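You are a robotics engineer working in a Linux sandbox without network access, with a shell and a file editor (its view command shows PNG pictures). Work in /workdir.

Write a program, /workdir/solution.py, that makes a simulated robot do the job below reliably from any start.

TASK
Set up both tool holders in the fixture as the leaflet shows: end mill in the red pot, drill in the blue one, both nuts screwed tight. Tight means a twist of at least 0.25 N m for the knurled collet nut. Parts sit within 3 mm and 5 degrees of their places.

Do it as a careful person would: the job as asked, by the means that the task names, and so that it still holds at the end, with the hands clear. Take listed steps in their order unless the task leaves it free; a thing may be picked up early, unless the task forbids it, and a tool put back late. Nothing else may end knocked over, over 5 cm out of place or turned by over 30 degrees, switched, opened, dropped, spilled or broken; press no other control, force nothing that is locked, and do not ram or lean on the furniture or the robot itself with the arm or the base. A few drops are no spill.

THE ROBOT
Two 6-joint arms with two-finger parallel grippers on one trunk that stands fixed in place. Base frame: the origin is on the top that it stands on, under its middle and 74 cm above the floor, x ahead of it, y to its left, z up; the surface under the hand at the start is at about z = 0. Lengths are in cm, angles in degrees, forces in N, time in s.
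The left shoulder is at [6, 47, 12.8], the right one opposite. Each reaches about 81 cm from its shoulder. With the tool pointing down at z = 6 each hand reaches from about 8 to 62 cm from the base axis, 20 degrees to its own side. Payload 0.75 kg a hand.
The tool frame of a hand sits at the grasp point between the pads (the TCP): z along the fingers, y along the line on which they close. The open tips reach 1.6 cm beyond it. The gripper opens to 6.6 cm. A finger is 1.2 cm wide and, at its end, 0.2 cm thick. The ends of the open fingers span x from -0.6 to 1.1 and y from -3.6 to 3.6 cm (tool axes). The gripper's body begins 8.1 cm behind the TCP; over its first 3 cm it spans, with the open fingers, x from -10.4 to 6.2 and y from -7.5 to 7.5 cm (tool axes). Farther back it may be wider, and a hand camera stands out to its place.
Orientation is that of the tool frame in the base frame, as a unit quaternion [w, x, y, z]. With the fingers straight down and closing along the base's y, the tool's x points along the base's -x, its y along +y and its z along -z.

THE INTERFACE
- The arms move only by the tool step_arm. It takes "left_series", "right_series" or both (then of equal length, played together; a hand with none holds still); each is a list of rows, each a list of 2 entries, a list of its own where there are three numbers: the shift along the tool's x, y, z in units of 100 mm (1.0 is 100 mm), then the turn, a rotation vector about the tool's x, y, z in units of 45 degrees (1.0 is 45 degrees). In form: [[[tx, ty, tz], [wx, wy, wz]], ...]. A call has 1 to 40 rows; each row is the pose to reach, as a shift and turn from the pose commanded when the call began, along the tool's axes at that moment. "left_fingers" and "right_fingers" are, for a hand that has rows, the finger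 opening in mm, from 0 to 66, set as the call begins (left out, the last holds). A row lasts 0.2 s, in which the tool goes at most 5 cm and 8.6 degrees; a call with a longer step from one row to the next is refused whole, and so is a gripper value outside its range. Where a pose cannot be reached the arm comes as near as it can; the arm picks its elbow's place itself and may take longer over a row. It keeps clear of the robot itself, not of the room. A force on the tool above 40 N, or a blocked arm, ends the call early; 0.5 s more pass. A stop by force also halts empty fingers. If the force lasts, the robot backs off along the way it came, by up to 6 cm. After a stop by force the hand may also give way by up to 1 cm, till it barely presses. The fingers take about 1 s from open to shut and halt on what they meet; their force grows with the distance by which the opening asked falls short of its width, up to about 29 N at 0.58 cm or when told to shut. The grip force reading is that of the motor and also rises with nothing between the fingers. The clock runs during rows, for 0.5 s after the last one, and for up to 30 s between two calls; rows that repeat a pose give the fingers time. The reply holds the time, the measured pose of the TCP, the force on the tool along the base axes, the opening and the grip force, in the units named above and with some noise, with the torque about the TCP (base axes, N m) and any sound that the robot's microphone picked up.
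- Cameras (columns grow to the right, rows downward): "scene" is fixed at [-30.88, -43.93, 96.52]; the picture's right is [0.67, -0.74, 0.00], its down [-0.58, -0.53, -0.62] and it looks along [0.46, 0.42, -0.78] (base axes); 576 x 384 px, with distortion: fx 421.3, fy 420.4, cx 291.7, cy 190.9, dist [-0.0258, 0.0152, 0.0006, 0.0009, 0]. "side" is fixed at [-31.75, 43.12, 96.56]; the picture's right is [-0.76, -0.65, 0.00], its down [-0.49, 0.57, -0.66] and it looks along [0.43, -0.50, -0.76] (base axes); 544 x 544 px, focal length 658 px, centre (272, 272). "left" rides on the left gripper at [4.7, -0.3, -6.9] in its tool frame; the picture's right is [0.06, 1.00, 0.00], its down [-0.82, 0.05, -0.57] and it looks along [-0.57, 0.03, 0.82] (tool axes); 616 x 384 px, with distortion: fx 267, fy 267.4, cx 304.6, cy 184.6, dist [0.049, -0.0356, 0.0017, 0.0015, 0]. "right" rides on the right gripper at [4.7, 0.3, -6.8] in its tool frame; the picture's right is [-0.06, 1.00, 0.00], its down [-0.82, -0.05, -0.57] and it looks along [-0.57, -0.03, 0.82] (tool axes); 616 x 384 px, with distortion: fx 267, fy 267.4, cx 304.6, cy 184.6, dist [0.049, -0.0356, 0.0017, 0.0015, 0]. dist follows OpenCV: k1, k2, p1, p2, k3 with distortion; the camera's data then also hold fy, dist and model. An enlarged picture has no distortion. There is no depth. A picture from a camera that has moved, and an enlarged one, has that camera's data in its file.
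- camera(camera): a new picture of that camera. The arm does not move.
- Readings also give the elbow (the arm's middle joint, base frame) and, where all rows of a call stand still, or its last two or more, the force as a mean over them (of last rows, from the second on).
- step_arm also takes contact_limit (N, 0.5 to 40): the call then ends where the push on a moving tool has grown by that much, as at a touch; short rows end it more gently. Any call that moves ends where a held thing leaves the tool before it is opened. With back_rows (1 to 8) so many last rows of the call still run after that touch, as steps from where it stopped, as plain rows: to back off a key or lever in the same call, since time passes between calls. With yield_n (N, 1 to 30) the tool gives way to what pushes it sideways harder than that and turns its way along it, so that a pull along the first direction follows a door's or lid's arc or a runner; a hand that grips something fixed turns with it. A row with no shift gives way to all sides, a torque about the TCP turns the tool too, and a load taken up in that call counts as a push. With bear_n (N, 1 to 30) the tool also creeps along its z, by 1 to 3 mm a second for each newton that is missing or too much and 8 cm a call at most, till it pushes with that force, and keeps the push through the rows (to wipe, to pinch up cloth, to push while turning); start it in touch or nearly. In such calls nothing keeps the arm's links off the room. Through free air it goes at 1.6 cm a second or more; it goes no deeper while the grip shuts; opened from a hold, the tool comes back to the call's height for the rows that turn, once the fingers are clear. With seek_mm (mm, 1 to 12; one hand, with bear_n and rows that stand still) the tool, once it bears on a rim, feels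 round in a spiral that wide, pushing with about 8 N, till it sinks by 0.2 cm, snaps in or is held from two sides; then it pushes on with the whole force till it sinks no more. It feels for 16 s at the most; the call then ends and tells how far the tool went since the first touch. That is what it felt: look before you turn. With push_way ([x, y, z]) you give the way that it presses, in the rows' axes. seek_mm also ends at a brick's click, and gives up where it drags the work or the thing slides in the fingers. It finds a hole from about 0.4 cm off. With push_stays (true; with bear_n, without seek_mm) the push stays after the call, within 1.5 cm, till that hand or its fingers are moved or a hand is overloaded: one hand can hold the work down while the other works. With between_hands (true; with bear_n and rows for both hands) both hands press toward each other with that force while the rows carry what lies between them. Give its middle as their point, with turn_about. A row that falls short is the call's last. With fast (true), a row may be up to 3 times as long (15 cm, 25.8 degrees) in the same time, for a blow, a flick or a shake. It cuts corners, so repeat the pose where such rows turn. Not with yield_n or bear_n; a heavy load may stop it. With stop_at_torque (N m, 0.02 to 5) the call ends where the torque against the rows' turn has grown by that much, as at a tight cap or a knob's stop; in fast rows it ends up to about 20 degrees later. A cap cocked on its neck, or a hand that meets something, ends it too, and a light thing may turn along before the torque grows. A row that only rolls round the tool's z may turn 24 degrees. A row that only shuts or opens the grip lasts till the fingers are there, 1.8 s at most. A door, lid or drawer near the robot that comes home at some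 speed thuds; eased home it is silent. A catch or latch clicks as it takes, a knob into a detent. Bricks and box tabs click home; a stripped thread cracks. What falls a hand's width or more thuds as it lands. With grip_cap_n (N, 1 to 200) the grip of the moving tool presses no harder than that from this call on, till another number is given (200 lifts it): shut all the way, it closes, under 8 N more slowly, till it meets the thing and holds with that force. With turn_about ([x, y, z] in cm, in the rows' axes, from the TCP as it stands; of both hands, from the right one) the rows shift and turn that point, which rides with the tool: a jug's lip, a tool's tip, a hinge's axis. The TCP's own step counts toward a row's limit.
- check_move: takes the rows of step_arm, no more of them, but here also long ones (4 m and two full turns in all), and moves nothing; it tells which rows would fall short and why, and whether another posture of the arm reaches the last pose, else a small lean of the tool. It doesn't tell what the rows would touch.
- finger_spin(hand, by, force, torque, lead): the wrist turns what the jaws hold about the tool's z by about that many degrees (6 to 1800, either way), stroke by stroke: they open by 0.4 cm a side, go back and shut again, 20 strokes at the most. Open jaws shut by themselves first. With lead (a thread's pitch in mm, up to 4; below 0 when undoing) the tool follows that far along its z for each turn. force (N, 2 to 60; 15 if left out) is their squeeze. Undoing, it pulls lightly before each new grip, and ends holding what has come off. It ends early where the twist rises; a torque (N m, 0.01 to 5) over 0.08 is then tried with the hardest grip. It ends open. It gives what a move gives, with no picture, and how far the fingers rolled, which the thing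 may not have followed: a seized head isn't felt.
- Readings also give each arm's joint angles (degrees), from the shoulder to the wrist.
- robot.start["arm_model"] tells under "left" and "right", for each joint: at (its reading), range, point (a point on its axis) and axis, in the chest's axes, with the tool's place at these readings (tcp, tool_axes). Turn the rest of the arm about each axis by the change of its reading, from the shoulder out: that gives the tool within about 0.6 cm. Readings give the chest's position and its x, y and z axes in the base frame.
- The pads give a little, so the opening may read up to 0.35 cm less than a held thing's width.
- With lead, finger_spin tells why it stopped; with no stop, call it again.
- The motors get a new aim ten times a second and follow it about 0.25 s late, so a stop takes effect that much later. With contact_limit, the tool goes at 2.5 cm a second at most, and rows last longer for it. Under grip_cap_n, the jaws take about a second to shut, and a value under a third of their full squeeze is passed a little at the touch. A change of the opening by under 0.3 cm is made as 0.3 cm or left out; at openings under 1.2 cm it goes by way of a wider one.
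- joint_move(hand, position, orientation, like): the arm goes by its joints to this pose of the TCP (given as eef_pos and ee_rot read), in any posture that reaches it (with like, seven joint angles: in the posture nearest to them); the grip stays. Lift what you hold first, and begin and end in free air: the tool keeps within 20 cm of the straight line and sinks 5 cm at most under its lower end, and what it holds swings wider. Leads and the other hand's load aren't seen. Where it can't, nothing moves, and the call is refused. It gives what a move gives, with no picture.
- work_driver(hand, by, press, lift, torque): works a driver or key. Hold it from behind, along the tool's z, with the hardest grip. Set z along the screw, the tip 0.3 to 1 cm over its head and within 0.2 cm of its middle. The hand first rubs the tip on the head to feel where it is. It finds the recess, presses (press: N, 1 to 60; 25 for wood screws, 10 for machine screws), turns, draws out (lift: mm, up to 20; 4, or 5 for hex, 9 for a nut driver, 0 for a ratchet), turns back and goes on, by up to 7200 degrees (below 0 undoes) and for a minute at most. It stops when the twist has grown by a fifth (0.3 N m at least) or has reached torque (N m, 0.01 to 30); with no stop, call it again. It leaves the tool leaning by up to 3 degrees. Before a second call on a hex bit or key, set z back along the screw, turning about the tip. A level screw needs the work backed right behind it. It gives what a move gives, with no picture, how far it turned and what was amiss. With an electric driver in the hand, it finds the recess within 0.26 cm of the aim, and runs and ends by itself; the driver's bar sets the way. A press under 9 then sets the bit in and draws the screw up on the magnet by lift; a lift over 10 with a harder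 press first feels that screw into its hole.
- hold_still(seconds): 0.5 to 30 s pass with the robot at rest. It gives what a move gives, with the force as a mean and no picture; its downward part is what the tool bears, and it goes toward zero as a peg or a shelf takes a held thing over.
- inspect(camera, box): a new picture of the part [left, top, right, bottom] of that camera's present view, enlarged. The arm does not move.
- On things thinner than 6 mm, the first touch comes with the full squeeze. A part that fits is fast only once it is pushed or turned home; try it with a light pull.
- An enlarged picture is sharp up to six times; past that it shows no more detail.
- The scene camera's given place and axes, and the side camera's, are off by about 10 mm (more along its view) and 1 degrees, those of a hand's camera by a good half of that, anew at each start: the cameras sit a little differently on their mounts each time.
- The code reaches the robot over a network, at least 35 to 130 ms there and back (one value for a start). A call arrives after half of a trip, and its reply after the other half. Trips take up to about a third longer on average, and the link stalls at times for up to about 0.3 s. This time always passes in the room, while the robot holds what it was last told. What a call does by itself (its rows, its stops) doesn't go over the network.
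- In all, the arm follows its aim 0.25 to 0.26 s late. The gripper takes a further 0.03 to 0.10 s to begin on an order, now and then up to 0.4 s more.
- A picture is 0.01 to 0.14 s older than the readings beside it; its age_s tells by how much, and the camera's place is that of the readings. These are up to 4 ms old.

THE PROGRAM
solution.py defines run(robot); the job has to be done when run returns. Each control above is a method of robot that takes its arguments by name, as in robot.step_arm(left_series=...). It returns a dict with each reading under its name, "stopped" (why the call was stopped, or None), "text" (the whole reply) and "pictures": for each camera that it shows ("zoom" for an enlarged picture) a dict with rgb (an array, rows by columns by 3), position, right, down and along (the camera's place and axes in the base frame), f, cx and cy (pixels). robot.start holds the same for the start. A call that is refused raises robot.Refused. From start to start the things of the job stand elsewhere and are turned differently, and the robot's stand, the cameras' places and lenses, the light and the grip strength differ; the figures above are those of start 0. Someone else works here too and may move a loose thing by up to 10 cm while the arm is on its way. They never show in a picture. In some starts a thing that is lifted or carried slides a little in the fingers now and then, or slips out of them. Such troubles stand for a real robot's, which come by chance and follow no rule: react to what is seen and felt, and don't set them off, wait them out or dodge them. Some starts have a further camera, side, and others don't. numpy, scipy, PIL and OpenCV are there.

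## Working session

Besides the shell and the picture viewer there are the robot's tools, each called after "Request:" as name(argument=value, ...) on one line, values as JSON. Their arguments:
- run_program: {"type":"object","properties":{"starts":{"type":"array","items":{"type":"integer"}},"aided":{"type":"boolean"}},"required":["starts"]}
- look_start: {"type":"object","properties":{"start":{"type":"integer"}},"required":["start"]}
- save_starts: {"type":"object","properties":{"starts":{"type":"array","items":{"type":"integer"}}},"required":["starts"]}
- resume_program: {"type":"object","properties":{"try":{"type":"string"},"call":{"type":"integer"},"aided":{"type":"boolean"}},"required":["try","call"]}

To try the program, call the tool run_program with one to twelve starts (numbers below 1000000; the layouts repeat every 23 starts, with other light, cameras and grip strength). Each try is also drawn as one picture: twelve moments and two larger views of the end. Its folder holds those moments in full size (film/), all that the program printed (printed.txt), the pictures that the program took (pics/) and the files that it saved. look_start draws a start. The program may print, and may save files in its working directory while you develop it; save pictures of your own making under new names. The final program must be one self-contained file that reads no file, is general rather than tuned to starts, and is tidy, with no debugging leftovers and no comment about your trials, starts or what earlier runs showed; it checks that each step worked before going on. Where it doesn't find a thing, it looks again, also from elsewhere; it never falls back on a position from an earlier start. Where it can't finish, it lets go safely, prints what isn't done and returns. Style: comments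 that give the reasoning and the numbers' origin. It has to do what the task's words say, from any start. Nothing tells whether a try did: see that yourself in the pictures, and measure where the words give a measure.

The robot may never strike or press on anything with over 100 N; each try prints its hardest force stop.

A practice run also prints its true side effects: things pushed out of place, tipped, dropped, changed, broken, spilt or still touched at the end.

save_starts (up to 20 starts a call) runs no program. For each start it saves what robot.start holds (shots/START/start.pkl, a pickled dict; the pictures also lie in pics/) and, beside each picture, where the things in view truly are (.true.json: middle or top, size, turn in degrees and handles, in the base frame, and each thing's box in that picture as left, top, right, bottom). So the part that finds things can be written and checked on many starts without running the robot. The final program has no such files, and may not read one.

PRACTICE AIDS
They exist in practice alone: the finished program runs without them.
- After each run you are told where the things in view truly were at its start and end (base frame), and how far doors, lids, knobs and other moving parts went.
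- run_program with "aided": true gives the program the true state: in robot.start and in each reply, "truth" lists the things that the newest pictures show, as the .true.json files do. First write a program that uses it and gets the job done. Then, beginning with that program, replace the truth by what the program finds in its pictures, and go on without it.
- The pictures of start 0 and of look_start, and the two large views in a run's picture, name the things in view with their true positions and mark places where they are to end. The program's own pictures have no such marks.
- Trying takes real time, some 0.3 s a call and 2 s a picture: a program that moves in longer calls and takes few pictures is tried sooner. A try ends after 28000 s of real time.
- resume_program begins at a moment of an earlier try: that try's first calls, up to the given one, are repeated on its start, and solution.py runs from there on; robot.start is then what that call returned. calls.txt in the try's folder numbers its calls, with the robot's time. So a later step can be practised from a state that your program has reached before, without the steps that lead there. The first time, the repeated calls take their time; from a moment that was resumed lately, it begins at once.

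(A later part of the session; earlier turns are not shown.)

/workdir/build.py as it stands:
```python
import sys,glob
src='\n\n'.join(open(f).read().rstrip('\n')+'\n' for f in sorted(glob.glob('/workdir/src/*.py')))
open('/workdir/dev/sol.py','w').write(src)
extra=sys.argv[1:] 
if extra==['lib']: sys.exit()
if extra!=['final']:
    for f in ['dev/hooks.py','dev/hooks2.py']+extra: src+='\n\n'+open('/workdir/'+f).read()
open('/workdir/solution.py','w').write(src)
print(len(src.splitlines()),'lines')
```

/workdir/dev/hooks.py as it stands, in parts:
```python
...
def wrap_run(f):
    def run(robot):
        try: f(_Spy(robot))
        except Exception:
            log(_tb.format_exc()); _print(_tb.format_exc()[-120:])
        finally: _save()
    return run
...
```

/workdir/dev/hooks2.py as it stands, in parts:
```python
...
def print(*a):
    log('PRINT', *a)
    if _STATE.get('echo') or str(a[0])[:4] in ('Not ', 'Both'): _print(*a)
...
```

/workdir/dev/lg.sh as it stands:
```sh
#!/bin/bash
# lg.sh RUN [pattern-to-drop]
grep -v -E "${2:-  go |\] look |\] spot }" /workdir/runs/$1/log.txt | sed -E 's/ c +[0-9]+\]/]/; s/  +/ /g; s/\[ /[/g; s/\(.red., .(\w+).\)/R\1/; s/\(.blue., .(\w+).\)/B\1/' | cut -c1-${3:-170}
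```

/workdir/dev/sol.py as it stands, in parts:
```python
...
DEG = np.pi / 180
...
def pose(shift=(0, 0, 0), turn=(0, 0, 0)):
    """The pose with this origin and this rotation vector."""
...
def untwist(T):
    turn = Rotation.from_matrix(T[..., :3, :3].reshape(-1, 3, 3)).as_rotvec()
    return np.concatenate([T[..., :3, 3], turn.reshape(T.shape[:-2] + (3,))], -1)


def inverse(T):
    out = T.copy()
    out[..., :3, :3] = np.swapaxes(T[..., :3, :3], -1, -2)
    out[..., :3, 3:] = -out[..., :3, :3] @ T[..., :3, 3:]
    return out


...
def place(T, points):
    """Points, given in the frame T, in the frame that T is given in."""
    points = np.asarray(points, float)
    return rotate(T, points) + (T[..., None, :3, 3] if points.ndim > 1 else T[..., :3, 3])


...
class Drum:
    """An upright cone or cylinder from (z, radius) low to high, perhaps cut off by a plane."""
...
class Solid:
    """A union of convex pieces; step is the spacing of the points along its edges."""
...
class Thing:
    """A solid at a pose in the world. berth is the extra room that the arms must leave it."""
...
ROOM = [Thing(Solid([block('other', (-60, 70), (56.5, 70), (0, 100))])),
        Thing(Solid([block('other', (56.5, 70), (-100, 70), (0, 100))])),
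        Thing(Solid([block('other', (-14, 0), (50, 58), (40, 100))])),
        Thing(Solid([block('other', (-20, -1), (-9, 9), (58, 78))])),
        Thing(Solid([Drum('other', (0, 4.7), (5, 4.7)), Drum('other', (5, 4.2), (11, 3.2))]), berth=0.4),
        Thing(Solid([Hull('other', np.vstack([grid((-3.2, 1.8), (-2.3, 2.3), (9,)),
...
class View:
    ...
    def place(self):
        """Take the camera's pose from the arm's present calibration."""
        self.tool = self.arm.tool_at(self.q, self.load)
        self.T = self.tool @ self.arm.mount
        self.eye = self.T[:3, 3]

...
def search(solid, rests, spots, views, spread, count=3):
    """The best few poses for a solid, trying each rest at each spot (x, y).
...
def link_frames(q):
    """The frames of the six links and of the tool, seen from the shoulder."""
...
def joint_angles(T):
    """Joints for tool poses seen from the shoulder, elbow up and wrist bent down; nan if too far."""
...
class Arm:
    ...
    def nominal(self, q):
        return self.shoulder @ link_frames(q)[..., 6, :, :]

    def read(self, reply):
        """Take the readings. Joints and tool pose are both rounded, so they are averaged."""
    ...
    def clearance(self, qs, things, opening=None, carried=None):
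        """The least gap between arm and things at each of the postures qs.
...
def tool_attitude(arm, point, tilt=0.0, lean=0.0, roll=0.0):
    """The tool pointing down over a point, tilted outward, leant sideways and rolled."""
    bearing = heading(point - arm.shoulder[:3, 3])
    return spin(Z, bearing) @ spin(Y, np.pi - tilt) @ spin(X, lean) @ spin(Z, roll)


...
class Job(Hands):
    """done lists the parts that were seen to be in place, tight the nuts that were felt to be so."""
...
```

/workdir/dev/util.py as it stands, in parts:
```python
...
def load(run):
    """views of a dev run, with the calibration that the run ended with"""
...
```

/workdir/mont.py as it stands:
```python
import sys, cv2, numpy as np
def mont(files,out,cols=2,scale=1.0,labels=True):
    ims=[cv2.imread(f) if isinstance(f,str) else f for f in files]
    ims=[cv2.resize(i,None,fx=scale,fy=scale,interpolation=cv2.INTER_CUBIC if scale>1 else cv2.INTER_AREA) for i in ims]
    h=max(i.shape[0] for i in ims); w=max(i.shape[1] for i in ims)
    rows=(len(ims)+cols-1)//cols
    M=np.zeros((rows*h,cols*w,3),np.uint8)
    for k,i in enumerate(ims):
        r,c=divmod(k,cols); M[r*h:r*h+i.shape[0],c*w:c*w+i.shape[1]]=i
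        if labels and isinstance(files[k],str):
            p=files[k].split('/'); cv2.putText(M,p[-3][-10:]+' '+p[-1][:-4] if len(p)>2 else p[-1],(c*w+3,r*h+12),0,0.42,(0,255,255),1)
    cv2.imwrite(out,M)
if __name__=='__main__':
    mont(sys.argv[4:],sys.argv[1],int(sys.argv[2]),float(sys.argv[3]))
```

```bash
cd /workdir; bash dev/lg.sh 026_start10 "  go |\] look |nudge|fingers|turning_plan|\] roll|settle|CHECKP" 175 | awk -F'[][ ]+' '$2>=80 && $2<=225'
```

```text
[80 203.1] lower 1.66 short 0.12 tcp [13.53 -5.04 14.25] F [1.9, 5.7, 12.8]
[87 216.6] inspect Rholder True [-0.02 0.05 1.8 ] tilt 0.5 yaw -0 (0.76, 450, 0.07) ag 9.00 TRUE foot 1.9 off 0.9 tilt 0 yaw 1 fix [18.3, -3.6] 14.0
[87 216.6] choose Bholder True None
[87 216.6] choose Bholder False left (5.5, 2.8, 0.7) open 4.8 foot [5.77 0. 1.86] slant 80.0 side 0.0
[90 228.3] confirm True [14.89 5.14 0.26] tilt 66.0 (0.79, 258, 0.04) TRUE d [0.87 0.33 0.21] tilt 65
[94 236.0] !! step_arm stopped in row 9 (left hand): the held thing left the tool; the commanded pose is now the measured one []
[94 236.0] PRINT the left arm was stopped (stopped in row 9 (left hand): the held thing left the tool; the commanded pose is now the measured one)
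[99 242.5] spot Bholder False None None
[101 246.1] spot Bholder False (array([16.37, 11.95, 6.36]), 20) None
[103 248.8] spot Bholder True (array([15.64, 12.03, 4.89]), 8) (0.48, 514, 0.45)
[103 248.8] find Bholder [15.64 12.03 4.89] [15.17 12.73 -1.51] tilt 7.5
[103 248.8] choose Bholder True left (8.2, 4.6, 0.6) open 6.6 foot [5.62 0. 7.28] slant 40.0 side 0.0
[105 255.1] confirm False [15.17 12.73 -1.51] tilt 7.5 (0.33, 215, 0.07) TRUE d [1.36 0.17 2.81] tilt 180
[105 255.1] PRINT the holder for the blue pot is no longer where it was
[105 255.1] spot Bholder False None None
[107 259.2] spot Bholder False (array([16.09, 11.84, 4.76]), 6) None
[109 262.1] spot Bholder True (array([15.96, 11.88, 4.34]), 4) (0.51, 486, 0.82)
[109 262.1] find Bholder [15.96 11.88 4.34] [16.4 12.12 -2.09] tilt 4.4
[109 262.1] choose Bholder True None
[109 262.1] choose Bholder False left (10.3, 3.2, 0.8) open 5.2 foot [6.97 0. 8.69] slant 40.0 side 0.0
[111 273.7] confirm False [16.4 12.12 -2.09] tilt 4.4 (0.32, 218, 0.14) TRUE d [1.04 0.32 3.36] tilt 180
[111 273.7] PRINT the holder for the blue pot is no longer where it was
[111 273.7] spot Bholder False None None
[113 277.1] spot Bholder False (array([13.71, -4.6 , 2.23]), 68) None
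[115 280.6] spot Bholder False (array([15.89, 11.8 , 5.14]), 11) None
[117 285.1] spot Bholder False (array([15.6 , 12.05, 5.15]), 13) None
[119 289.6] spot Bholder False (array([8.8 , -2.62, 2.02]), 87) None
[121 293.6] spot Bholder False (array([15.91, 11.79, 4.44]), 2) (0.47, 276, 0.43)
[123 299.6] spot Bholder False (array([15.8 , 11.68, 3.72]), 2) None
[125 306.9] spot Bholder False (array([15.65, 12.32, 5.21]), 17) (0.53, 265, 0.43)
[127 312.1] spot Bholder False None (0.4, 320, 0.15)
[129 317.3] spot Bholder False None (0.56, 252, 0.27)
[131 324.1] spot Bholder False None (0.56, 251, 0.21)
[133 330.2] spot Bholder False None (0.58, 246, 0.24)
[135 335.7] spot Bholder False None (0.56, 203, 0.3)
[137 341.8] spot Bholder False (array([43.41, 13.87, 6.49]), 37) (0.58, 251, 0.19)
[139 348.5] spot Bholder True (array([15.75, 11.66, 4.26]), 6) (0.5, 1036, 0.18)
[139 348.5] find Bholder [15.75 11.66 4.26] [15.41 11.06 -2.16] tilt 6.2
[139 348.5] choose Bholder True left (8.2, 4.6, 0.6) open 5.8 foot [5.62 0. 7.28] slant 40.0 side 0.0
[141 357.6] confirm False [15.41 11.06 -2.16] tilt 6.2 (0.38, 266, 0.03) TRUE d [1.25 0.54 3.44] tilt 180
[141 357.6] PRINT the holder for the blue pot is no longer where it was
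[141 357.6] spot Bholder False None None
[143 362.3] spot Bholder False (array([15.74, 11.77, 4.18]), 4) None
[145 365.2] spot Bholder True (array([15.71, 11.64, 4.31]), 4) (0.59, 533, 0.21)
[145 365.2] find Bholder [15.71 11.64 4.31] [15.53 11.26 -2.13] tilt 3.8
[145 365.2] choose Bholder True right (8.2, 4.6, 0.6) open 5.8 foot [5.62 0. 7.28] slant 40.0 side 0.0
[148 376.2] confirm False [15.53 11.26 -2.13] tilt 3.8 (0.35, 285, 0.05) TRUE d [1.29 0.56 3.39] tilt 180
[148 376.2] PRINT the holder for the blue pot is no longer where it was
[150 379.6] spot Bholder False None None
[153 387.6] spot Bholder False (array([15.65, 11.71, 3.97]), 4) None
[155 390.8] spot Bholder True (array([15.72, 11.63, 4.16]), 5) (0.47, 561, 0.04)
[155 390.8] find Bholder [15.72 11.63 4.16] [15.37 11.19 -2.26] tilt 5.0
[155 390.8] choose Bholder True left (8.2, 4.6, 0.6) open 6.6 foot [5.62 0. 7.28] slant 40.0 side 0.0
[157 394.9] confirm False [15.37 11.19 -2.26] tilt 5.0 (0.38, 275, 0.04) TRUE d [1.28 0.57 3.54] tilt 180
[157 394.9] PRINT the holder for the blue pot is no longer where it was
[159 397.5] spot Bholder False None None
[161 401.6] spot Bholder False (array([15.72, 11.97, 4.35]), 11) None
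[163 404.5] spot Bholder False (array([15.79, 11.74, 4.22]), 5) None
[165 409.1] spot Bholder False (array([15.82, 11.65, 4.36]), 5) (0.46, 271, 0.13)
[167 413.6] spot Bholder False (array([17.56, 14.61, 2.2 ]), 65) (0.47, 257, 0.45)
[169 417.6] spot Bholder True (array([15.86, 11.64, 4.22]), 4) (0.53, 1141, 0.19)
[169 417.6] find Bholder [15.86 11.64 4.22] [16.01 11.17 -2.21] tilt 4.5
[169 417.6] choose Bholder True right (8.2, 4.6, 0.6) open 5.8 foot [5.62 0. 7.28] slant 40.0 side 0.0
[172 428.7] confirm True [15.68 11.26 -2.15] tilt 6.6 (0.41, 276, 0.06) TRUE d [1.36 0.2 3.44] tilt 180
[177 436.9] measure foot [6.04 0.01 7.27] slant 41.2 side 0.0 | [16.39 10.58 2.7 ] tilt 6.4 alike 1* w 4.51 TRUE d [1.1 0.42 3.79] tilt 178
[179 441.5] measure foot [5.75 0.02 7.21] slant 40.2 side 0.2 | [21.73 -2.88 10.72] tilt 1.1 alike 2* w 4.51 TRUE d [1.36 0.15 3.53] tilt 173
[181 444.0] measure foot [5.75 0.02 7.21] slant 40.2 side 0.2 | [21.89 -2.79 11. ] tilt 0.3 alike 2 w 4.51 TRUE d [1.31 0.15 3.55] tilt 174
[182 449.1] lower 4.00 short -0.55 tcp [22.06 -2.83 15.66] F [2.5, 3.8, -1.4]
[183 451.5] lower 3.55 short 2.11 tcp [22.33 -2.85 14.23] F [8.5, -0.8, 22.1]
[183 451.5] PRINT the holder for the blue pot did not go in
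[186 455.9] measure foot [5.65 0.03 7.22] slant 40.1 side 0.3 | [21.5 -2.44 11.54] tilt 0.7 alike 1* w 4.51 TRUE d [1.45 0.1 3.61] tilt 172
[188 458.3] measure foot [5.71 0.03 7.15] slant 40.1 side 0.3 | [22.05 -2.77 10.76] tilt 0.4 alike 2* w 4.51 TRUE d [1.37 0.22 3.59] tilt 173
[190 461.4] measure foot [5.71 0.03 7.15] slant 40.1 side 0.3 | [21.64 -2.97 10.82] tilt 0.9 alike 2 w 4.51 TRUE d [1.43 0.27 3.63] tilt 173
[193 468.2] lower 3.82 short -0.24 tcp [22.11 -2.5 15.91] F [2.3, 4.7, -0.9]
[194 470.8] lower 3.86 short 2.19 tcp [22.2 -2.63 14.24] F [7.4, -4.2, 23.2]
[194 470.8] PRINT the holder for the blue pot did not go in
[197 475.8] measure foot [5.92 0.03 6.89] slant 42.7 side 0.5 | [21.79 -2.48 10.77] tilt 1.8 alike 1* w 4.51 TRUE d [1.49 0.29 3.68] tilt 171
[199 478.1] measure foot [5.97 0.02 6.86] slant 43.1 side 0.5 | [21.91 -2.93 11.2 ] tilt 0.6 alike 2* w 4.51 TRUE d [1.63 0.28 3.75] tilt 169
[200 483.9] lower 4.20 short -0.44 tcp [22.3 -2.92 15.65] F [2.4, 3.0, -0.9]
[201 486.5] lower 3.67 short 1.73 tcp [22.74 -2.71 13.71] F [10.8, 6.1, 17.7]
[201 486.5] PRINT the holder for the blue pot did not go in
[204 490.9] measure foot [5.95 0.03 6.79] slant 42.9 side 0.7 | [22.06 -2.31 11.52] tilt 1.6 alike 1* w 4.51 TRUE d [1.88 0.19 3.83] tilt 164
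[206 493.3] measure foot [6.05 0.01 6.8 ] slant 44.0 side 0.8 | [21.92 -2.74 10.88] tilt 0.9 alike 2* w 4.51 TRUE d [1.88 0.42 3.87] tilt 163
[207 499.8] lower 3.88 short -0.05 tcp [22.07 -2.57 16.05] F [2.1, 2.5, -0.7]
[208 502.4] lower 4.05 short 1.44 tcp [22.03 -2.53 13.44] F [6.2, 3.3, 13.0]
[208 502.4] PRINT the holder for the blue pot did not go in
[211 507.2] measure foot [7.29 0.04 4.34] slant 63.5 side 0.6 | [24.15 -2.89 11.34] tilt 19.6 alike 1* w 4.3 TRUE d [1.99 0.64 3.79] tilt 152
[213 512.9] measure foot [7.5 0.06 4.29] slant 66.6 side 0.7 | [37.04 -45.25 8.87] tilt 91.2 alike 1* w 4.28 TRUE d [-0.16 3.82 2.27] tilt 123
[217 520.7] put_down Bholder [37.52 -45.98 2.3 ] tilt 90.0
[217 520.7] spot Bholder False None None
[219 523.5] spot Bholder False (array([35.52, -34.3 , 1.32]), 77) None
[221 527.5] spot Bholder True (array([35.61, -34.36, 1.91]), 75) (0.65, 670, 0.05)
[221 527.5] find Bholder [35.61 -34.36 1.91] [36.22 -28.15 0.24] tilt 75.1
[221 527.5] choose Bholder True right (8.2, 4.6, 1.0) open 6.6 foot [5.62 0. 6.88] slant 40.0 side 0.0
[223 535.7] confirm True [36.23 -28.03 0.25] tilt 75.5 (0.77, 286, 0.06) TRUE d [0.15 -0.26 0.23] tilt 76
```

```bash
cd /workdir; bash dev/lg.sh 026_start7 "\] spot |nudge|fingers|\] roll|CHECKP" 200 | awk -F'[][ ]+' '$2>=156 && $2<=175' | sed -E 's/err \[[^]]*\] dq \[[^]]*\]//' | head -24; grep -h "out of reach" runs/02[56]_start*/log.txt | grep -o "row [0-9]*: .*" | sed -E 's/row [0-9]+: //; s/; short.*//' | sort | uniq -c; python3 - <<'EOF'
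import pickle
R=pickle.load(open('/workdir/runs/026_start7/rec.pkl','rb'))
for n in (119,128,139,148,155):
    c=R['calls'][n-1][2]; print(c['right_eef_pos'],c['right_joint angles'],c['right_elbow'])
print(c['text'])
EOF
```

```text
[157 361.8] go r v 10 tcp [15.13 -34.84 12.11]  F [0. 2. -6.] M -0.08
[158 364.6] go r v 20 tcp [19.41 -38.43 31.09]  F [1. 1. -6.] M 0.04
[159 364.6] look 49 right tcp [19.43 -38.35 31.06] q [45. -34. 106. -7. 112. -115.] anch False (0.0, 0, 0.0)
[160 367.6] go r v 20 tcp [20.73 -34.39 18.11]  F [-0. 0. 5.] M 0.05
[161 367.6] look 50 right tcp [20.75 -34.33 18.08] q [33. -21. 122. 12. 94. -118.] anch False (0.0, 3, 0.0)
[162 371.1] go r v 20 tcp [19.1 -28.24 16.35]  F [-4. -6. -3.] M -0.06
[163 371.1] look 51 right tcp [19.08 -28.17 16.32] q [55. -8. 114. 4. 97. -130.] anch False (0.39, 18, 0.23)
[163 371.1] find Bcollet [12.41 -33.43 1.7 ] [12.41 -33.43 0. ] tilt 0.0
[163 371.1] choose Bcollet True right (2.75, 2.53, 0.5) open 4.5 foot [-0.13 0. 3.81] slant -10.0 side 0.0
[164 378.4] go r v 20.0 tcp [13.1 -31.92 10.53]  F [1. -1. 4.] M 0.06
[165 378.4] look 52 right tcp [13.13 -31.92 10.54] q [63. -25. 139. 6. 76. -0.] anch False (0.76, 51, 0.04)
[165 378.4] confirm True [12.42 -33.38 0.05] tilt 0.1 (0.6, 120, 0.07) TRUE d [-0.22 0.38 -0.05] tilt 0
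[166 380.8] go r v 7 tcp [12.56 -32.76 4.21]  F [1. 0. 5.] M -0.01
[167 381.8] settle 0.09 miss [0.08 0.02 0.07] n 1
[169 384.8] go r v 8 tcp [12.61 -32.97 6.83]  F [0. 2. -8.] M -0.06
[170 384.8] look 53 right tcp [12.67 -32.96 6.79] q [63. -24. 146. 6. 67. -1.] anch False (1.0, 2, 0.04)
[170 384.8] measure foot [-0.16 0.05 3.74] slant -9.3 side 0.1 | [12.43 -33.37 3.08] tilt 0.4 alike 1* w 2.42 TRUE d [-0.24 0.35 0.02] tilt 0
[171 389.1] go r v 15 tcp [13.23 -8.85 20.05]  F [-2. -11. -6.] M -0.04
[172 389.1] shift_fixture [13.31 -4.37] -90.2 TRUE [(array([13., -4., 5.]), 0, -90.0)]
[172 389.1] look 54 right tcp [13.29 -8.82 20.01] q [77. 12. 80. 6. 97. -2.] anch True (0.76, 125, 0.06)
[172 389.1] measure foot [-0.16 0.05 3.72] slant -9.3 side 0.1 | [13.19 -9.26 16.31] tilt 0.2 alike 2* w 2.42 TRUE d [-0.28 0.35 -0.01] tilt 1
[173 391.1] settle 0.24 miss [0.13 0.21 0.1 ] n 1
[174 392.9] go r v 3 tcp [13.27 -8.72 18.95]  F [1. 2. 3.] M 0.03
[174 392.9] lower 0.81 short -0.14 tcp [13.27 -8.72 18.95] F [1.3, 2.5, 3.1]
      5 the arm would meet the robot's body
[11.57, -32.96, 6.25] [60.5, -32.1, 0.0, 152.7, 6.9, 59.5, 74.7] [0.58, -56.49, 41.41]
[11.36, -32.71, 6.09] [62.3, -31.2, 0.0, 152.5, 6.4, 59.0, 76.9] [1.08, -56.3, 41.5]
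[11.35, -32.63, 5.33] [62.5, -29.8, 0.0, 153.4, 6.5, 56.8, 29.1] [1.51, -55.71, 41.8]
[11.49, -33.08, 6.41] [61.1, -32.5, 0.0, 152.5, 6.4, 60.3, 75.7] [0.61, -56.69, 41.31]
[12.67, -32.5, 6.53] [36.0, -25.2, 0.0, 151.6, 25.6, 64.9, -127.0] [0.02, -51.3, 42.49]
time: 359.0
left_eef_pos: [40.86, 44.04, 30.39]
left_ee_rot: [-0.001, 0.043, 0.999, -0.006]
left_ft_force: [0.2, -1.0, -0.8]
left_moment: [0.03, 0.02, 0.03]
left_grip_width: 5.55
left_grasp_force: 0.0
left_joint angles: [4.4, 0.0, 0.0, 75.3, 0.7, 104.7, -0.4]
left_elbow: [11.99, 46.5, 42.81]
right_eef_pos: [12.67, -32.5, 6.53]
right_ee_rot: [-0.068, 0.943, -0.256, -0.202]
right_ft_force: [1.1, -1.4, 5.5]
right_moment: [-0.09, 0.21, 0.1]
right_grip_width: 4.58
right_grasp_force: 0.0
right_joint angles: [36.0, -25.2, 0.0, 151.6, 25.6, 64.9, -127.0]
right_elbow: [0.02, -51.3, 42.49]
right hand out of reach, approached as far as the arm can: row 6 (row 6: the arm would meet the robot's body; short by 0.6 cm and 0.0 degrees)
right joints allow a turn about the tool's z of: [300.0, -40.0]
chest position: [-0.01, -0.02, 12.81]
chest axes: [[1.0, 0.0, 0.0], [0.0, 1.0, 0.0], [0.0, 0.0, 1.0]]
```

```bash
cd /workdir; cat > dev/x_self.py <<'EOF'
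def _run(robot):
    job = Job(robot); arm = job.right; out = []
    T0 = arm.nominal(arm.q)
    for bearing in (60,):
      for r in (11, 13, 15, 17, 19, 21):
        for tilt in (-40, -20, 0, 20, 40):
            for roll in (0, 90, 170):
                p = arm.shoulder[:3, 3] * (1, 1, 0) + r * np.array([np.cos(bearing * DEG), np.sin(bearing * DEG), 0])
                A = tool_attitude(arm, p, tilt * DEG, 0, roll * DEG)
                zs = np.r_[np.linspace(20, 1, 39)]
                Ts = pose(p + np.outer(zs, Z)) @ A
                first = pose(p * (1, 1, 0) + (8, 8, 24)) @ A
                steps = untwist(inverse(T0) @ np.concatenate([first[None], Ts]))
                rows = (steps / np.repeat([10, 45 * DEG], 3)).reshape(-1, 2, 3).tolist()
                try: txt = robot.check_move(right_series=rows)['text']
                except Exception as e: txt = 'REFUSED ' + str(e)
                out.append((bearing, r, tilt, roll, Ts, txt))
    _pk.dump(out, open('self.pkl', 'wb'))
run = wrap_run(_run)
EOF
python3 build.py dev/x_self.py
```

```text
2373 lines
```

Request:
run_program(starts=[7], aided=true)

```text
start 7: the program ran to its end; ended at 7 s after 90 calls; force stops 0; side effects: none; picture: runs/027_start7/film.png
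truly, at the start (base frame, cm): tightening fixture middle [13.0, -4.0, 5.0], turned -90.0 degrees; tool holder middle [-3.6, 24.7, 2.1], turned -121.0 degrees; red collet middle [9.3, -20.3, 2.5], turned -89.0 degrees; end mill middle [22.3, -20.0, 4.9], turned -89.0 degrees; tool holder middle [25.3, 12.3, 6.5], turned -65.0 degrees; blue collet middle [12.2, -33.0, 1.7], turned -157.0 degrees; twist drill middle [22.5, -27.0, 4.9], turned -89.0 degrees; knurled collet nut middle [15.9, -20.1, 3.3], turned -89.0 degrees; knurled collet nut middle [16.1, -27.1, 3.3], turned -89.0 degrees; collet board middle [15.6, -23.6, 1.2], turned -89.0 degrees
truly, at the end (base frame, cm): tightening fixture middle [13.0, -4.0, 5.0], turned -90.0 degrees; tool holder middle [-3.6, 24.7, 2.1], turned -121.0 degrees; red collet middle [9.3, -20.3, 2.5], turned -89.0 degrees; end mill middle [22.3, -20.0, 4.9], turned -89.0 degrees; tool holder middle [25.3, 12.3, 6.5], turned -65.0 degrees; blue collet middle [12.2, -33.0, 1.7], turned -157.0 degrees; twist drill middle [22.5, -27.0, 4.9], turned -89.0 degrees; knurled collet nut middle [15.9, -20.1, 3.3], turned -89.0 degrees; knurled collet nut middle [16.1, -27.1, 3.3], turned -89.0 degrees; collet board middle [15.6, -23.6, 1.2], turned -89.0 degrees
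```

```bash
cd /workdir/dev; cat > t49.py <<'EOF'
from util import *
import re
out=pickle.load(open('/workdir/runs/027_start7/self.pkl','rb'))
print(out[32][5][:500]); print(out[3][5][:300])
b,R=load('026_start7'); arm=b.right; arm.terms=np.zeros(24)
for be,r,tilt,roll,Ts,txt in out:
    m=re.search(r'row (\d+): ([^;)]*)',txt)
    if not m: 
        q=joint_angles(inverse(arm.shoulder)@Ts[-1]); 
        if r<18: print(r,tilt,roll,'ok',(q/DEG).round(),'%.1f'%arm.clearance(q[None],ROOM)[0] if np.isfinite(q).all() else '')
        continue
    k=int(m.group(1))-2; T=Ts[max(k,0)]; q=joint_angles(inverse(arm.shoulder)@T)
    fr=link_frames(q)
    print(r,tilt,roll,'z %.1f'%T[2,3],m.group(2)[14:40],(q/DEG).round(),'wrist %.1f'%np.linalg.norm(fr[4,:3,3]),'tcp',place(inverse(fr[1]),fr[6,:3,3]).round(1),'gap %.1f'%arm.clearance(q[None],ROOM)[0] if np.isfinite(q).all() else '')
EOF
python3 t49.py | cut -c1-400
```

```text
every row is in reach
right hand would fall short: row 23, 24, 25, 26, 27, 28, 29, 30, 31, 32, 33, 34, 35, 36, 37, 38, 39, 40 (row 23: the arm would meet the robot's body; short by 0.5 cm and 0.0 degrees; no clear posture reaches the last pose from here; it does with the tool turned by [-28.0, -7.0, 7.0] degrees about th
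11 -40 0 z 9.5 meet the robot's body [ 60. -11. 139.   0.  92.  -0.] wrist 26.7 tcp [10.2 -0.  -5.3] gap 2.4
11 -40 90 z 7.5 meet the robot's body [ 60.  -8. 141.   0.  87.  90.] wrist 25.9 tcp [10.2 -0.  -6.7] gap -0.2
11 -40 170 z 9.5 meet the robot's body [ 60. -11. 139.  -0.  92. 170.] wrist 26.7 tcp [10.2 -0.  -5.3] gap 2.5
11 -20 0 z 9.5 meet the robot's body [ 60. -28. 145.   0.  83.  -0.] wrist 23.6 tcp [ 8.2  0.  -8.1] gap 2.2
11 -20 90 z 9.0 meet the robot's body [ 60. -27. 146.   0.  81.  90.] wrist 23.3 tcp [ 8.  -0.  -8.4] gap -0.4
11 -20 170 z 9.5 meet the robot's body [ 60. -28. 145.   0.  83. 170.] wrist 23.6 tcp [ 8.2 -0.  -8.1] gap 1.6
11 0 0 z 9.5 meet the robot's body [ 60. -47. 153.  -0.  74.  -0.] wrist 20.0 tcp [  5.1  -0.  -10.3] gap -1.0
11 0 90 z 10.0 meet the robot's body [ 60. -47. 152.  -0.  76.  90.] wrist 20.4 tcp [  5.4   0.  -10. ] gap -0.9
11 0 170 z 8.0 meet the robot's body [ 60. -46. 155.  -0.  70. 170.] wrist 18.8 tcp [  4.3  -0.  -11.2] gap -2.8
11 20 0 z 9.5 meet the robot's body [ 60. -69. 161.  -0.  68.   0.] wrist 16.0 tcp [  0.9  -0.  -11.4] gap -4.2
11 20 90 z 11.0 meet the robot's body [ 60. -69. 158.  -0.  71.  90.] wrist 17.5 tcp [  2.3  -0.  -10.9] gap -3.1
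11 20 170 z 12.5 meet the robot's body [ 60. -69. 155.  -0.  74. 170.] wrist 19.0 tcp [  3.7  -0.  -10.4] gap -2.7
11 40 0 z 20.0 take that pose from this p [-120.  -73.  147.   -0.  146.  180.] wrist 22.6 tcp [ 3.7 -0.  12.6] gap -2.2
11 40 90 z 20.0 take that pose from this p [-120.  -73.  147.   -0.  146.  -90.] wrist 22.6 tcp [ 3.7 -0.  12.6] gap -5.1
11 40 170 z 20.0 take that pose from this p [-120.  -73.  147.   -0.  146.  -10.] wrist 22.6 tcp [ 3.7 -0.  12.6] gap -2.2
13 -40 0 ok [ 60.   8. 140.  -0.  72.   0.] -0.3
13 -40 90 z 7.0 meet the robot's body [ 60.  -3. 137.  -0.  86.  90.] wrist 27.6 tcp [12.6 -0.  -6.5] gap 1.8
13 -40 170 ok [ 60.   8. 140.  -0.  72. 170.] -1.2
13 -20 0 ok [ 60.  -9. 151.   0.  58.   0.] -0.5
13 -20 90 z 8.5 meet the robot's body [ 60. -22. 143.   0.  79.  90.] wrist 24.6 tcp [10.4 -0.  -8.9] gap 1.4
13 -20 170 ok [ 60.  -9. 151.   0.  58. 170.] -1.0
13 0 0 z 3.5 meet the robot's body [ 60. -33. 159.  -0.  54.  -0.] wrist 16.8 tcp [  5.9  -0.  -14.8] gap -1.9
13 0 90 z 9.5 meet the robot's body [ 60. -41. 150.  -0.  71.  90.] wrist 21.2 tcp [  7.6  -0.  -11.1] gap 0.5
13 0 170 z 6.0 meet the robot's body [ 60. -37. 156.   0.  62. 170.] wrist 18.5 tcp [  6.3   0.  -13.3] gap -2.8
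13 20 0 z 6.0 meet the robot's body [ 60. -59. 166.   0.  53.   0.] wrist 13.5 tcp [  0.9  -0.  -14.6] gap -2.8
13 20 90 z 10.5 meet the robot's body [ 60. -62. 157.   0.  65.  90.] wrist 17.6 tcp [  4.1   0.  -12.6] gap -1.9
13 20 170 z 11.5 meet the robot's body [ 60. -62. 156.   0.  67. 170.] wrist 18.5 tcp [  4.9  -0.  -12.1] gap -3.0
13 40 0 z 11.0 meet the robot's body [ 60. -85. 165.  -0.  60.   0.] wrist 13.5 tcp [ -0.7  -0.  -13.1] gap -4.3
13 40 90 z 13.5 meet the robot's body [ 60. -83. 161.  -0.  63.  90.] wrist 16.0 tcp [  2.2  -0.  -12.8] gap -2.8
13 40 170 z 14.5 meet the robot's body [ 60. -83. 159.   0.  64. 170.] wrist 17.0 tcp [  3.4   0.  -12.7] gap -4.4
15 -40 0 ok [ 60.  10. 136.   0.  74.   0.] -0.3
15 -40 90 ok [ 60.  10. 136.   0.  74.  90.] -2.5
15 -40 170 ok [ 60.  10. 136.  -0.  74. 170.] -1.2
15 -20 0 ok [ 60.  -5. 147.   0.  59.   0.] -0.5
15 -20 90 z 6.0 meet the robot's body [ 60. -14. 143.   0.  72.  90.] wrist 24.9 tcp [ 12.8  -0.  -10.3] gap 3.2
15 -20 170 ok [ 60.  -5. 147.   0.  59. 170.] -1.0
15 0 0 ok [ 60. -22. 158.  -0.  43.  -0.] -0.6
15 0 90 z 8.0 meet the robot's body [ 60. -35. 150.  -0.  65.  90.] wrist 21.4 tcp [  9.6   0.  -12.5] gap 1.7
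15 0 170 z 2.0 meet the robot's body [ 60. -24. 157.  -0.  47. 170.] wrist 17.6 tcp [  9.3   0.  -16. ] gap -1.6
15 20 0 z 4.0 meet the robot's body [ 60. -47. 167.  -0.  41.   0.] wrist 12.9 tcp [  3.7  -0.  -17. ] gap -2.5
15 20 90 z 9.0 meet the robot's body [ 60. -54. 159.  -0.  56.  90.] wrist 17.1 tcp [  5.6  -0.  -14.4] gap -0.7
15 20 170 z 10.0 meet the robot's body [ 60. -55. 157.  -0.  58. 170.] wrist 18.0 tcp [  6.3  -0.  -13.9] gap -3.1
15 40 0 z 9.0 meet the robot's body [ 60. -77. 169.  -0.  48.   0.] wrist 11.7 tcp [ -0.3  -0.  -15.5] gap -2.9
15 40 90 z 10.5 meet the robot's body [ 60. -77. 166.  -0.  51.  90.] wrist 13.2 tcp [  1.2  -0.  -15.1] gap -3.5
15 40 170 z 15.5 meet the robot's body [ 60. -75. 156.  -0.  59. 170.] wrist 18.1 tcp [  6.4  -0.  -13.8] gap -3.0
17 -40 0 ok [ 60.  13. 132.  -0.  76.   0.] -0.3
17 -40 90 ok [ 60.  13. 132.  -0.  76.  90.] -2.5
17 -40 170 ok [ 60.  13. 132.  -0.  76. 170.] -1.2
17 -20 0 ok [ 60.  -2. 143.   0.  59.  -0.] -0.5
17 -20 90 ok [ 60.  -2. 143.   0.  59.  90.] -1.7
17 -20 170 ok [ 60.  -2. 143.   0.  59. 170.] -1.0
17 0 0 ok [ 60. -17. 155.  -0.  42.  -0.] -0.6
17 0 90 z 3.5 meet the robot's body [ 60. -22. 153.  -0.  50.  90.] wrist 20.1 tcp [ 12.2   0.  -15.1] gap 1.9
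17 0 170 ok [ 60. -17. 155.  -0.  42. 170.] -1.2
17 20 0 z 3.0 meet the robot's body [ 60. -37. 165.   0.  32.  -0.] wrist 13.6 tcp [  7.6  -0.  -18.1] gap -0.5
17 20 90 z 7.0 meet the robot's body [ 60. -45. 160.   0.  46.  90.] wrist 16.5 tcp [  7.8   0.  -16.2] gap 0.2
17 20 170 z 7.0 meet the robot's body [ 60. -45. 160.   0.  46. 170.] wrist 16.5 tcp [  7.8   0.  -16.2] gap -2.6
17 40 0 z 6.0 meet the robot's body [ 60. -63. 173.  -0.  30.   0.] wrist 9.5 tcp [  1.7  -0.  -18.2] gap -2.0
17 40 90 z 9.0 meet the robot's body [ 60. -67. 168.  -0.  39.  90.] wrist 12.2 tcp [  3.1  -0.  -17.1] gap -2.3
17 40 170 z 13.0 meet the robot's body [ 60. -69. 160.  -0.  48. 170.] wrist 16.1 tcp [  6.3  -0.  -15.8] gap -3.4
19 -40 0 z 20.0  end (1 is at the shoulder [ 60.  -6. 111.   0. 115.   0.] wrist 39.0 tcp [19.6  0.   5.3] gap 11.6
19 -40 90 z 20.0  end (1 is at the shoulder [ 60.  -6. 111.   0. 115.  90.] wrist 39.0 tcp [19.6  0.   5.3] gap 10.1
19 -40 170 z 20.0  end (1 is at the shoulder [ 60.  -6. 111.  -0. 115. 170.] wrist 39.0 tcp [19.6  0.   5.3] gap 11.7
19 20 0 z 2.5 meet the robot's body [ 60. -30. 163.   0.  27.   0.] wrist 14.8 tcp [ 11.4  -0.  -18.4] gap 0.7
19 20 90 z 3.5 meet the robot's body [ 60. -32. 162.   0.  31.  90.] wrist 15.4 tcp [ 11.1   0.  -18. ] gap 0.5
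19 20 170 z 5.0 meet the robot's body [ 60. -36. 160.   0.  36. 170.] wrist 16.4 tcp [ 10.9  -0.  -17.4] gap -1.7
19 40 0 z 6.0 meet the robot's body [ 60. -52. 171.  -0.  21.   0.] wrist 10.5 tcp [  6.2  -0.  -19.2] gap -0.6
19 40 90 z 7.5 meet the robot's body [ 60. -56. 169.  -0.  27.  90.] wrist 11.8 tcp [  6.3  -0.  -18.7] gap -0.8
19 40 170 z 11.5 meet the robot's body [ 60. -61. 162.  -0.  39. 170.] wrist 15.3 tcp [  8.1  -0.  -17.2] gap -2.6
21 -40 0 z 20.0  end (1 is at the shoulder [ 60.  -2. 107.   0. 115.   0.] wrist 40.7 tcp [21.2 -0.   6.4] gap 13.0
21 -40 90 z 20.0  end (1 is at the shoulder [ 60.  -2. 107.   0. 115.  90.] wrist 40.7 tcp [21.2 -0.   6.4] gap 11.6
21 -40 170 z 20.0  end (1 is at the shoulder [ 60.  -2. 107.   0. 115. 170.] wrist 40.7 tcp [21.2 -0.   6.4] gap 13.2
21 20 90 z 2.5 meet the robot's body [ 60. -24. 160.  -0.  25.  90.] wrist 16.5 tcp [ 14.9  -0.  -18.1] gap -0.2
21 20 170 z 3.0 meet the robot's body [ 60. -26. 159.   0.  27. 170.] wrist 16.8 tcp [ 14.7   0.  -17.9] gap -0.5
21 40 0 z 5.5 meet the robot's body [ 60. -42. 170.   0.  13.  -0.] wrist 11.4 tcp [ 10.7   0.  -19.5] gap 1.1
21 40 90 z 7.0 meet the robot's body [ 60. -46. 167.   0.  19.  90.] wrist 12.5 tcp [ 10.4  -0.  -19.2] gap 0.1
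21 40 170 z 10.0 meet the robot's body [ 60. -52. 163.   0.  29. 170.] wrist 14.9 tcp [ 10.8   0.  -18.2] gap -0.9
```

```bash
cd /workdir/dev; cat > t50.py <<'EOF'
from util import *
import re
out=pickle.load(open('/workdir/runs/027_start7/self.pkl','rb'))
b,R=load('026_start7'); arm=b.right; arm.terms=np.zeros(24)
bad,ok=[],[]
for be,r,tilt,roll,Ts,txt in out:
    m=re.search(r'row (\d+): ([^;)]*)',txt)
    if m and 'body' not in m.group(2): continue
    k=int(m.group(1))-2 if m else 39
    q=joint_angles(inverse(arm.shoulder)@Ts)
    if m: bad.append(q[k])
    ok+=list(q[:k][::2])
bad,ok=np.array(bad),np.array(ok); ok=ok[arm.clearance(ok,ROOM)>0]
pts=[]
for n in (119,128,139,148,155):
    arm.read(R['calls'][n-1][2]); pts.append(arm.q)
pts=np.array(pts)
print(len(bad),len(ok))
for rad,H,top,berth in product((5.5,6.5),(12,14,16),(4,),(1,2,2.5,3)):
    th=[Thing(Solid([Drum('other',(1,rad),(H,rad))]),pose((6,-47,0)),berth)]+ROOM
    g=arm.clearance(bad,th); print(rad,H,berth,'worst',np.sort(g)[-4:],'lost %.2f'%(arm.clearance(ok,th)<0).mean(),arm.clearance(pts,th,4.5))
EOF
python3 t50.py
```

```text
50 1047
5.5 12 1 worst [2.32 2.35 2.58 3.65] lost 0.00 [1.64 1.75 0.2  1.65 1.84]
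5.5 12 2 worst [2.17 2.35 2.58 3.65] lost 0.02 [ 0.64  0.75 -0.8   0.65  0.84]
5.5 12 2.5 worst [1.85 1.88 2.08 3.24] lost 0.04 [ 0.14  0.25 -1.3   0.15  0.34]
5.5 12 3 worst [1.38 1.56 1.58 2.74] lost 0.07 [-0.36 -0.25 -1.8  -0.35 -0.16]
5.5 14 1 worst [2.32 2.35 2.58 3.65] lost 0.01 [0.88 1.12 0.09 0.79 1.64]
5.5 14 2 worst [2.06 2.35 2.58 3.57] lost 0.05 [-0.12  0.12 -0.91 -0.21  0.64]
5.5 14 2.5 worst [1.56 1.85 2.08 3.07] lost 0.08 [-0.62 -0.38 -1.41 -0.71  0.14]
5.5 14 3 worst [1.35 1.56 1.58 2.57] lost 0.12 [-1.12 -0.88 -1.91 -1.21 -0.36]
5.5 16 1 worst [2.32 2.35 2.58 3.65] lost 0.04 [0.84 1.09 0.09 0.79 1.57]
5.5 16 2 worst [2.06 2.35 2.58 3.57] lost 0.10 [-0.16  0.09 -0.91 -0.21  0.57]
5.5 16 2.5 worst [1.56 1.85 2.08 3.07] lost 0.15 [-0.66 -0.41 -1.41 -0.71  0.07]
5.5 16 3 worst [1.06 1.35 1.58 2.57] lost 0.20 [-1.16 -0.91 -1.91 -1.21 -0.43]
6.5 12 1 worst [2.23 2.35 2.58 3.65] lost 0.01 [0.95 0.94 0.15 1.08 0.84]
6.5 12 2 worst [1.38 1.56 1.58 2.76] lost 0.05 [-0.05 -0.06 -0.85  0.08 -0.16]
6.5 12 2.5 worst [0.88 1.08 1.22 2.26] lost 0.08 [-0.55 -0.56 -1.35 -0.42 -0.66]
6.5 12 3 worst [0.38 0.58 0.72 1.76] lost 0.10 [-1.05 -1.06 -1.85 -0.92 -1.16]
6.5 14 1 worst [2.06 2.35 2.58 3.57] lost 0.03 [-0.09  0.12 -0.91  0.03  0.64]
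6.5 14 2 worst [1.35 1.56 1.58 2.57] lost 0.10 [-1.09 -0.88 -1.91 -0.97 -0.36]
6.5 14 2.5 worst [0.85 1.08 1.22 2.07] lost 0.13 [-1.59 -1.38 -2.41 -1.47 -0.86]
6.5 14 3 worst [0.35 0.58 0.72 1.57] lost 0.17 [-2.09 -1.88 -2.91 -1.97 -1.36]
6.5 16 1 worst [2.06 2.35 2.58 3.57] lost 0.08 [-0.12  0.12 -0.91 -0.21  0.64]
6.5 16 2 worst [1.06 1.35 1.58 2.57] lost 0.17 [-1.12 -0.88 -1.91 -1.21 -0.36]
6.5 16 2.5 worst [0.56 0.85 1.08 2.07] lost 0.22 [-1.62 -1.38 -2.41 -1.71 -0.86]
6.5 16 3 worst [0.06 0.35 0.58 1.57] lost 0.26 [-2.12 -1.88 -2.91 -2.21 -1.36]
```

```bash
cd /workdir/dev; python3 - <<'EOF'
s=open('t50.py').read()
s=s[:s.index('for rad,H')]+'''
for rad,H,r2,H2,berth in product((8,9),(7,9),(3,4.5,6),(14,),(1.5,)):
    th=[Thing(Solid([Drum('other',(1,rad),(H,rad)),Drum('other',(H,rad),(H2,r2))]),pose((6,-47,0)),berth)]+ROOM
    g=arm.clearance(bad,th); print(rad,H,r2,H2,berth,'worst',np.sort(g)[-4:],'lost %.2f'%(arm.clearance(ok,th)<0).mean(),arm.clearance(pts,th,4.5))
'''
open('t50.py','w').write(s)
EOF
python3 t50.py
```

```text
50 1047
8 7 3 14 1.5 worst [0.73 0.96 1.52 1.56] lost 0.01 [1.19 1.13 0.74 1.07 1.34]
8 7 4.5 14 1.5 worst [0.73 1.45 1.52 1.7 ] lost 0.01 [1.19 1.13 0.39 1.07 1.34]
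8 7 6 14 1.5 worst [0.73 0.81 1.49 2.02] lost 0.05 [ 0.18  0.39 -0.89  0.16  0.96]
8 9 3 14 1.5 worst [0.12 0.3  0.49 0.56] lost 0.03 [0.3  0.4  0.14 0.2  0.39]
8 9 4.5 14 1.5 worst [0.27 0.74 0.89 0.92] lost 0.03 [0.37 0.42 0.19 0.47 0.78]
8 9 6 14 1.5 worst [0.27 1.04 1.1  1.29] lost 0.06 [ 0.24  0.42 -0.91  0.24  0.78]
9 7 3 14 1.5 worst [0.15 0.5  0.5  0.79] lost 0.02 [0.33 0.39 0.28 0.33 0.65]
9 7 4.5 14 1.5 worst [0.15 0.24 0.88 0.9 ] lost 0.02 [0.33 0.39 0.25 0.45 0.65]
9 7 6 14 1.5 worst [0.15 0.73 0.88 0.9 ] lost 0.06 [ 0.25  0.39 -0.92  0.26  0.65]
9 9 3 14 1.5 worst [-0.34 -0.32 -0.32 -0.25] lost 0.07 [-0.51 -0.5  -0.36 -0.51 -0.54]
9 9 4.5 14 1.5 worst [-0.45 -0.16  0.03  0.08] lost 0.07 [-0.4  -0.26 -0.26 -0.51 -0.19]
9 9 6 14 1.5 worst [-0.55  0.16  0.2   0.25] lost 0.09 [-0.28 -0.11 -0.99 -0.39  0.08]
```

```bash
cd /workdir; grep -H -A1 "left the tool" runs/02[56]_start*/log.txt | grep "  go" | sed -E 's/runs.//; s/.log.txt//; s/err.*//; s/ +/ /g'; cat > dev/t51.py <<'EOF'
from util import *
for run in sorted(glob.glob('/workdir/runs/02[56]_start*')):
    if not os.path.exists(run+'/rec.pkl'): continue
    R=pickle.load(open(run+'/rec.pkl','rb')); C=R['calls']; lifts=0
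    for i,(n,kw,r) in enumerate(C):
        if 'left the tool' in (r.get('stopped') or ''):
            side='left' if 'left_series' in kw else 'right'
            j=max(k for k in range(i) if C[k][1].get(side+'_fingers')==0)
            print(run[-11:],i+1,side,'grip at',C[j][2][side+'_eef_pos'],'t %.1f'%(r['time']-C[j][2]['time']),'stop at',r[side+'_eef_pos'],'rows',len(kw[side+'_series']),r['stopped'][:18],r[side+'_grip_width'],r[side+'_grasp_force'],C[i-1][2][side+'_grip_width'])
EOF
cd dev; python3 t51.py
```

```text
025_start8-[103 358.3 c 98] go l v 20 tcp [16.72 4.57 27.01] 
025_start8-[263 814.1 c 182] go l v 15 tcp [-3.04 14.63 12.96] 
026_start10-[ 94 236.0 c 52] go l v 8 tcp [15.64 10.16 12.75] 
026_start9-[ 97 248.3 c 62] go l v 8 tcp [27.08 35.59 5.9 ] 
026_start9-[369 730.9 c 107] go r v 15 tcp [ 17.51 -29.57 20.8 ] 
026_start9-[385 757.5 c 111] go r v 15 tcp [ 22.34 -20.47 20.31] Traceback (most recent call last):
  File "/workdir/dev/t51.py", line 9, in <module>
    print(run[-11:],i+1,side,'grip at',C[j][2][side+'_eef_pos'],'t %.1f'%(r['time']-C[j][2]['time']),'stop at',r[side+'_eef_pos'],'rows',len(kw[side+'_series']),r['stopped'][:18],r[side+'_grip_width'],r[side+'_grasp_force'],C[i-1][2][side+'_grip_width'])
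                                                                                                                                                                                                                                ~~~~~~~~~^^^^^^^^^^^^^^^^^^^^
KeyError: 'left_grip_width'
```

```bash
cd /workdir/dev; sed -i "s/,C\[i-1\]\[2\]\[side+'_grip_width'\])/)/" t51.py; python3 t51.py; cd ..; bash dev/lg.sh 026_start9 "\] spot |nudge|CHECKP" 200 | awk -F'[][ ]+' '$2>=90 && $2<=130' | sed -E 's/err \[[^]]*\] dq \[[^]]*\]//' | grep -v "\] look" | head -40
```

```text
/025_start8 103 left grip at [15.12, -5.5, 19.51] t 8.9 stop at [16.35, 4.59, 26.58] rows 15 stopped in row 14  0.0 26.2
/025_start8 263 left grip at [-4.66, 19.42, 1.91] t 8.1 stop at [-3.19, 14.54, 12.87] rows 34 stopped in row 5 ( 0.0 26.0
026_start10 94 left grip at [16.49, 10.07, 3.12] t 2.8 stop at [16.58, 9.8, 12.56] rows 10 stopped in row 9 ( 0.0 25.1
/026_start9 97 left grip at [27.17, 35.61, 2.54] t 2.6 stop at [27.28, 35.48, 5.91] rows 6 stopped in row 6 ( 0.0 25.2
/026_start9 369 right grip at [17.6, -29.82, 4.33] t 4.8 stop at [17.6, -29.61, 20.91] rows 20 stopped in row 7 ( 0.0 15.7
/026_start9 385 right grip at [21.98, -27.23, 4.4] t 5.1 stop at [22.43, -20.5, 20.33] rows 18 stopped in row 8 ( 0.0 24.9
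[90 231.4] inspect Bholder True [-0.11 -0.04 1.92] tilt 0.6 yaw -0 (0.71, 453, 0.25) ag 9.00 TRUE foot 1.9 off 0.1 tilt 0 yaw 0 fix [13.0, -4.0] -90.0
[90 231.4] choose Rholder True None
[90 231.4] choose Rholder False left (8.2, 4.6, 1.0) open 6.6 foot [-7.36 0. -2.2 ] slant -110.0 side 0.0
[91 237.8] go r v 20.0 tcp [40.68 -43.68 30.47]  F [-1. 1. -7.] M 0.0
[92 240.4] go l v 20.0 tcp [29.31 35.63 8.95]  F [3. 0. 3.] M -0.09
[93 240.4] confirm True [34.72 35.16 2.12] tilt 89.8 (0.84, 274, 0.04) TRUE d [0.12 -0. 0.16] tilt 90
[94 243.0] go l v 7 tcp [27.32 35.67 3.07]  F [2. 0. 5.] M -0.04
[95 244.0] settle 0.06 miss [0.05 -0.03 0.04] n 1
[96 245.7] fingers [0] -> 4.51 31.7 z 2.49
[97 248.3] !! step_arm stopped in row 6 (left hand): the held thing left the tool; the commanded pose is now the measured one []
[97 248.3] go l v 8 tcp [27.08 35.59 5.9 ]  F [-1. 1. -0.] M 0.02
[97 248.3] PRINT the left arm was stopped (stopped in row 6 (left hand): the held thing left the tool; the commanded pose is now the measured one)
[98 249.1] fingers [0] -> 0.0 25.5 z 5.90
[99 250.1] fingers [0.4] -> 0.38 0.1 z 5.91
[100 251.5] fingers [5.6] -> 5.56 0.0 z 5.91
[100 251.5] PRINT the holder for the red pot slipped out of the fingers
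[101 252.5] fingers [6.6] -> 6.58 0.1 z 5.89
[102 254.5] go l v 10 tcp [29.38 35.55 12.25]  F [-1. -1. -7.] M 0.06
[103 257.3] go l v 20 tcp [30.6 37.22 23.61]  F [-9. 3. -5.] M 0.06
[105 260.8] go l v 20 tcp [27.97 24.35 20.82]  F [-6. 8. -3.] M 0.0
[106 260.8] find Rholder [28.77 35.76 1.91] [35.21 36.05 1.89] tilt 89.8
[106 260.8] choose Rholder True None
[106 260.8] choose Rholder False left (8.2, 4.6, 1.0) open 6.6 foot [-7.73 0. -0.82] slant -100.0 side 0.0
[107 265.0] go l v 20.0 tcp [28.66 34.91 9.43]  F [8. -4. 0.] M -0.03
[108 265.0] confirm True [35.27 35.96 1.97] tilt 90.0 (0.77, 270, 0.05) TRUE d [0.08 -0.07 0.13] tilt 90
[109 267.7] go l v 7 tcp [27.6 35.48 2.75]  F [1. -1. 4.] M 0.03
[109 267.7] settle 0.15 miss [-0.07 0.07 -0.26] n 0
[110 269.4] fingers [0] -> 4.51 32.5 z 2.71
[111 271.3] go l v 8 tcp [27.52 35.59 5.66]  F [-0. 0. -12.] M 0.01
[112 271.3] measure foot [-7.63 -0. -0.59] slant -99.5 side 0.2 | [35.12 36.01 4.91] tilt 89.4 alike 1* w 4.51 TRUE d [0.13 -0.03 0.03] tilt 90
[113 275.8] go l v 15 tcp [37.98 33.4 9.75]  F [2. -1. 0.] M -0.04
[114 275.8] measure foot [-7.63 0. -0.59] slant -99.5 side 0.1 | [43.75 38.37 8.99] tilt 89.8 alike 2* w 4.51 TRUE d [0.12 -0.14 0.09] tilt 90
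[115 279.7] go l v 6 tcp [37.74 32.59 2.75]  F [6. 3. 13.] M -0.11
[116 281.8] fingers [4.9] -> 4.83 0.6 z 2.77
[117 282.8] fingers [5.6] -> 5.63 0.0 z 2.77
[118 285.0] go l v 10 tcp [38.69 33.34 9.79]  F [-2. 0. -7.] M 0.06
[118 285.0] put_down Rholder [43.28 37.23 2.3 ] tilt 90.0
[119 288.3] go l v 20 tcp [42.28 37.95 29.39]  F [-12. -1. -8.] M 0.14
[121 291.6] go l v 20 tcp [41.28 26. 17.95]  F [1. -0. 5.] M 0.02
[122 291.6] find Rholder [38.72 33.23 1.82] [43.54 37.51 1.71] tilt 89.0
```

```bash
cd /workdir/dev; cat > t52.py <<'EOF'
from util import *
for run in sys.argv[1:]:
    R=pickle.load(open(f'/workdir/runs/{run}/rec.pkl','rb')); last={}
    for k,r in enumerate(R['views']):
        for t in r['truth'] or ():
            if any(w in t['name'] for w in ('leaflet','stand','board','fixture')):
                now=np.r_[t['centre'],t['yaw']]
                if t['name'] in last and np.abs(now-last[t['name']][0]).max()>0.11: print(run,t['name'],'calls',last[t['name']][1],r['n'],last[t['name']][0],now,'| est',r['things'].get('leaflet',np.eye(4))[:3,3])
                last[t['name']]=now,r['n']
EOF
python3 t52.py 026_start{0,2,6,7,9,10}
```

```text
026_start6 tool set leaflet calls 95 101 [ 42.7  -8.5  13.3 -88. ] [ 43.1  -8.3  13.3 -89. ] | est [43.31 -8.37  0.04]
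026_start9 tool set leaflet calls 143 149 [ 41.5 -12.6  13.3 -85. ] [ 42.3 -12.2  13.3 -88. ] | est [ 41.41 -12.57   0.  ]
026_start10 taper stand calls 172 177 [ 17.   15.5   4.3 -90. ] [ 17.1  15.7   4.3 -89. ] | est [42.95 -2.56 -0.03]
```

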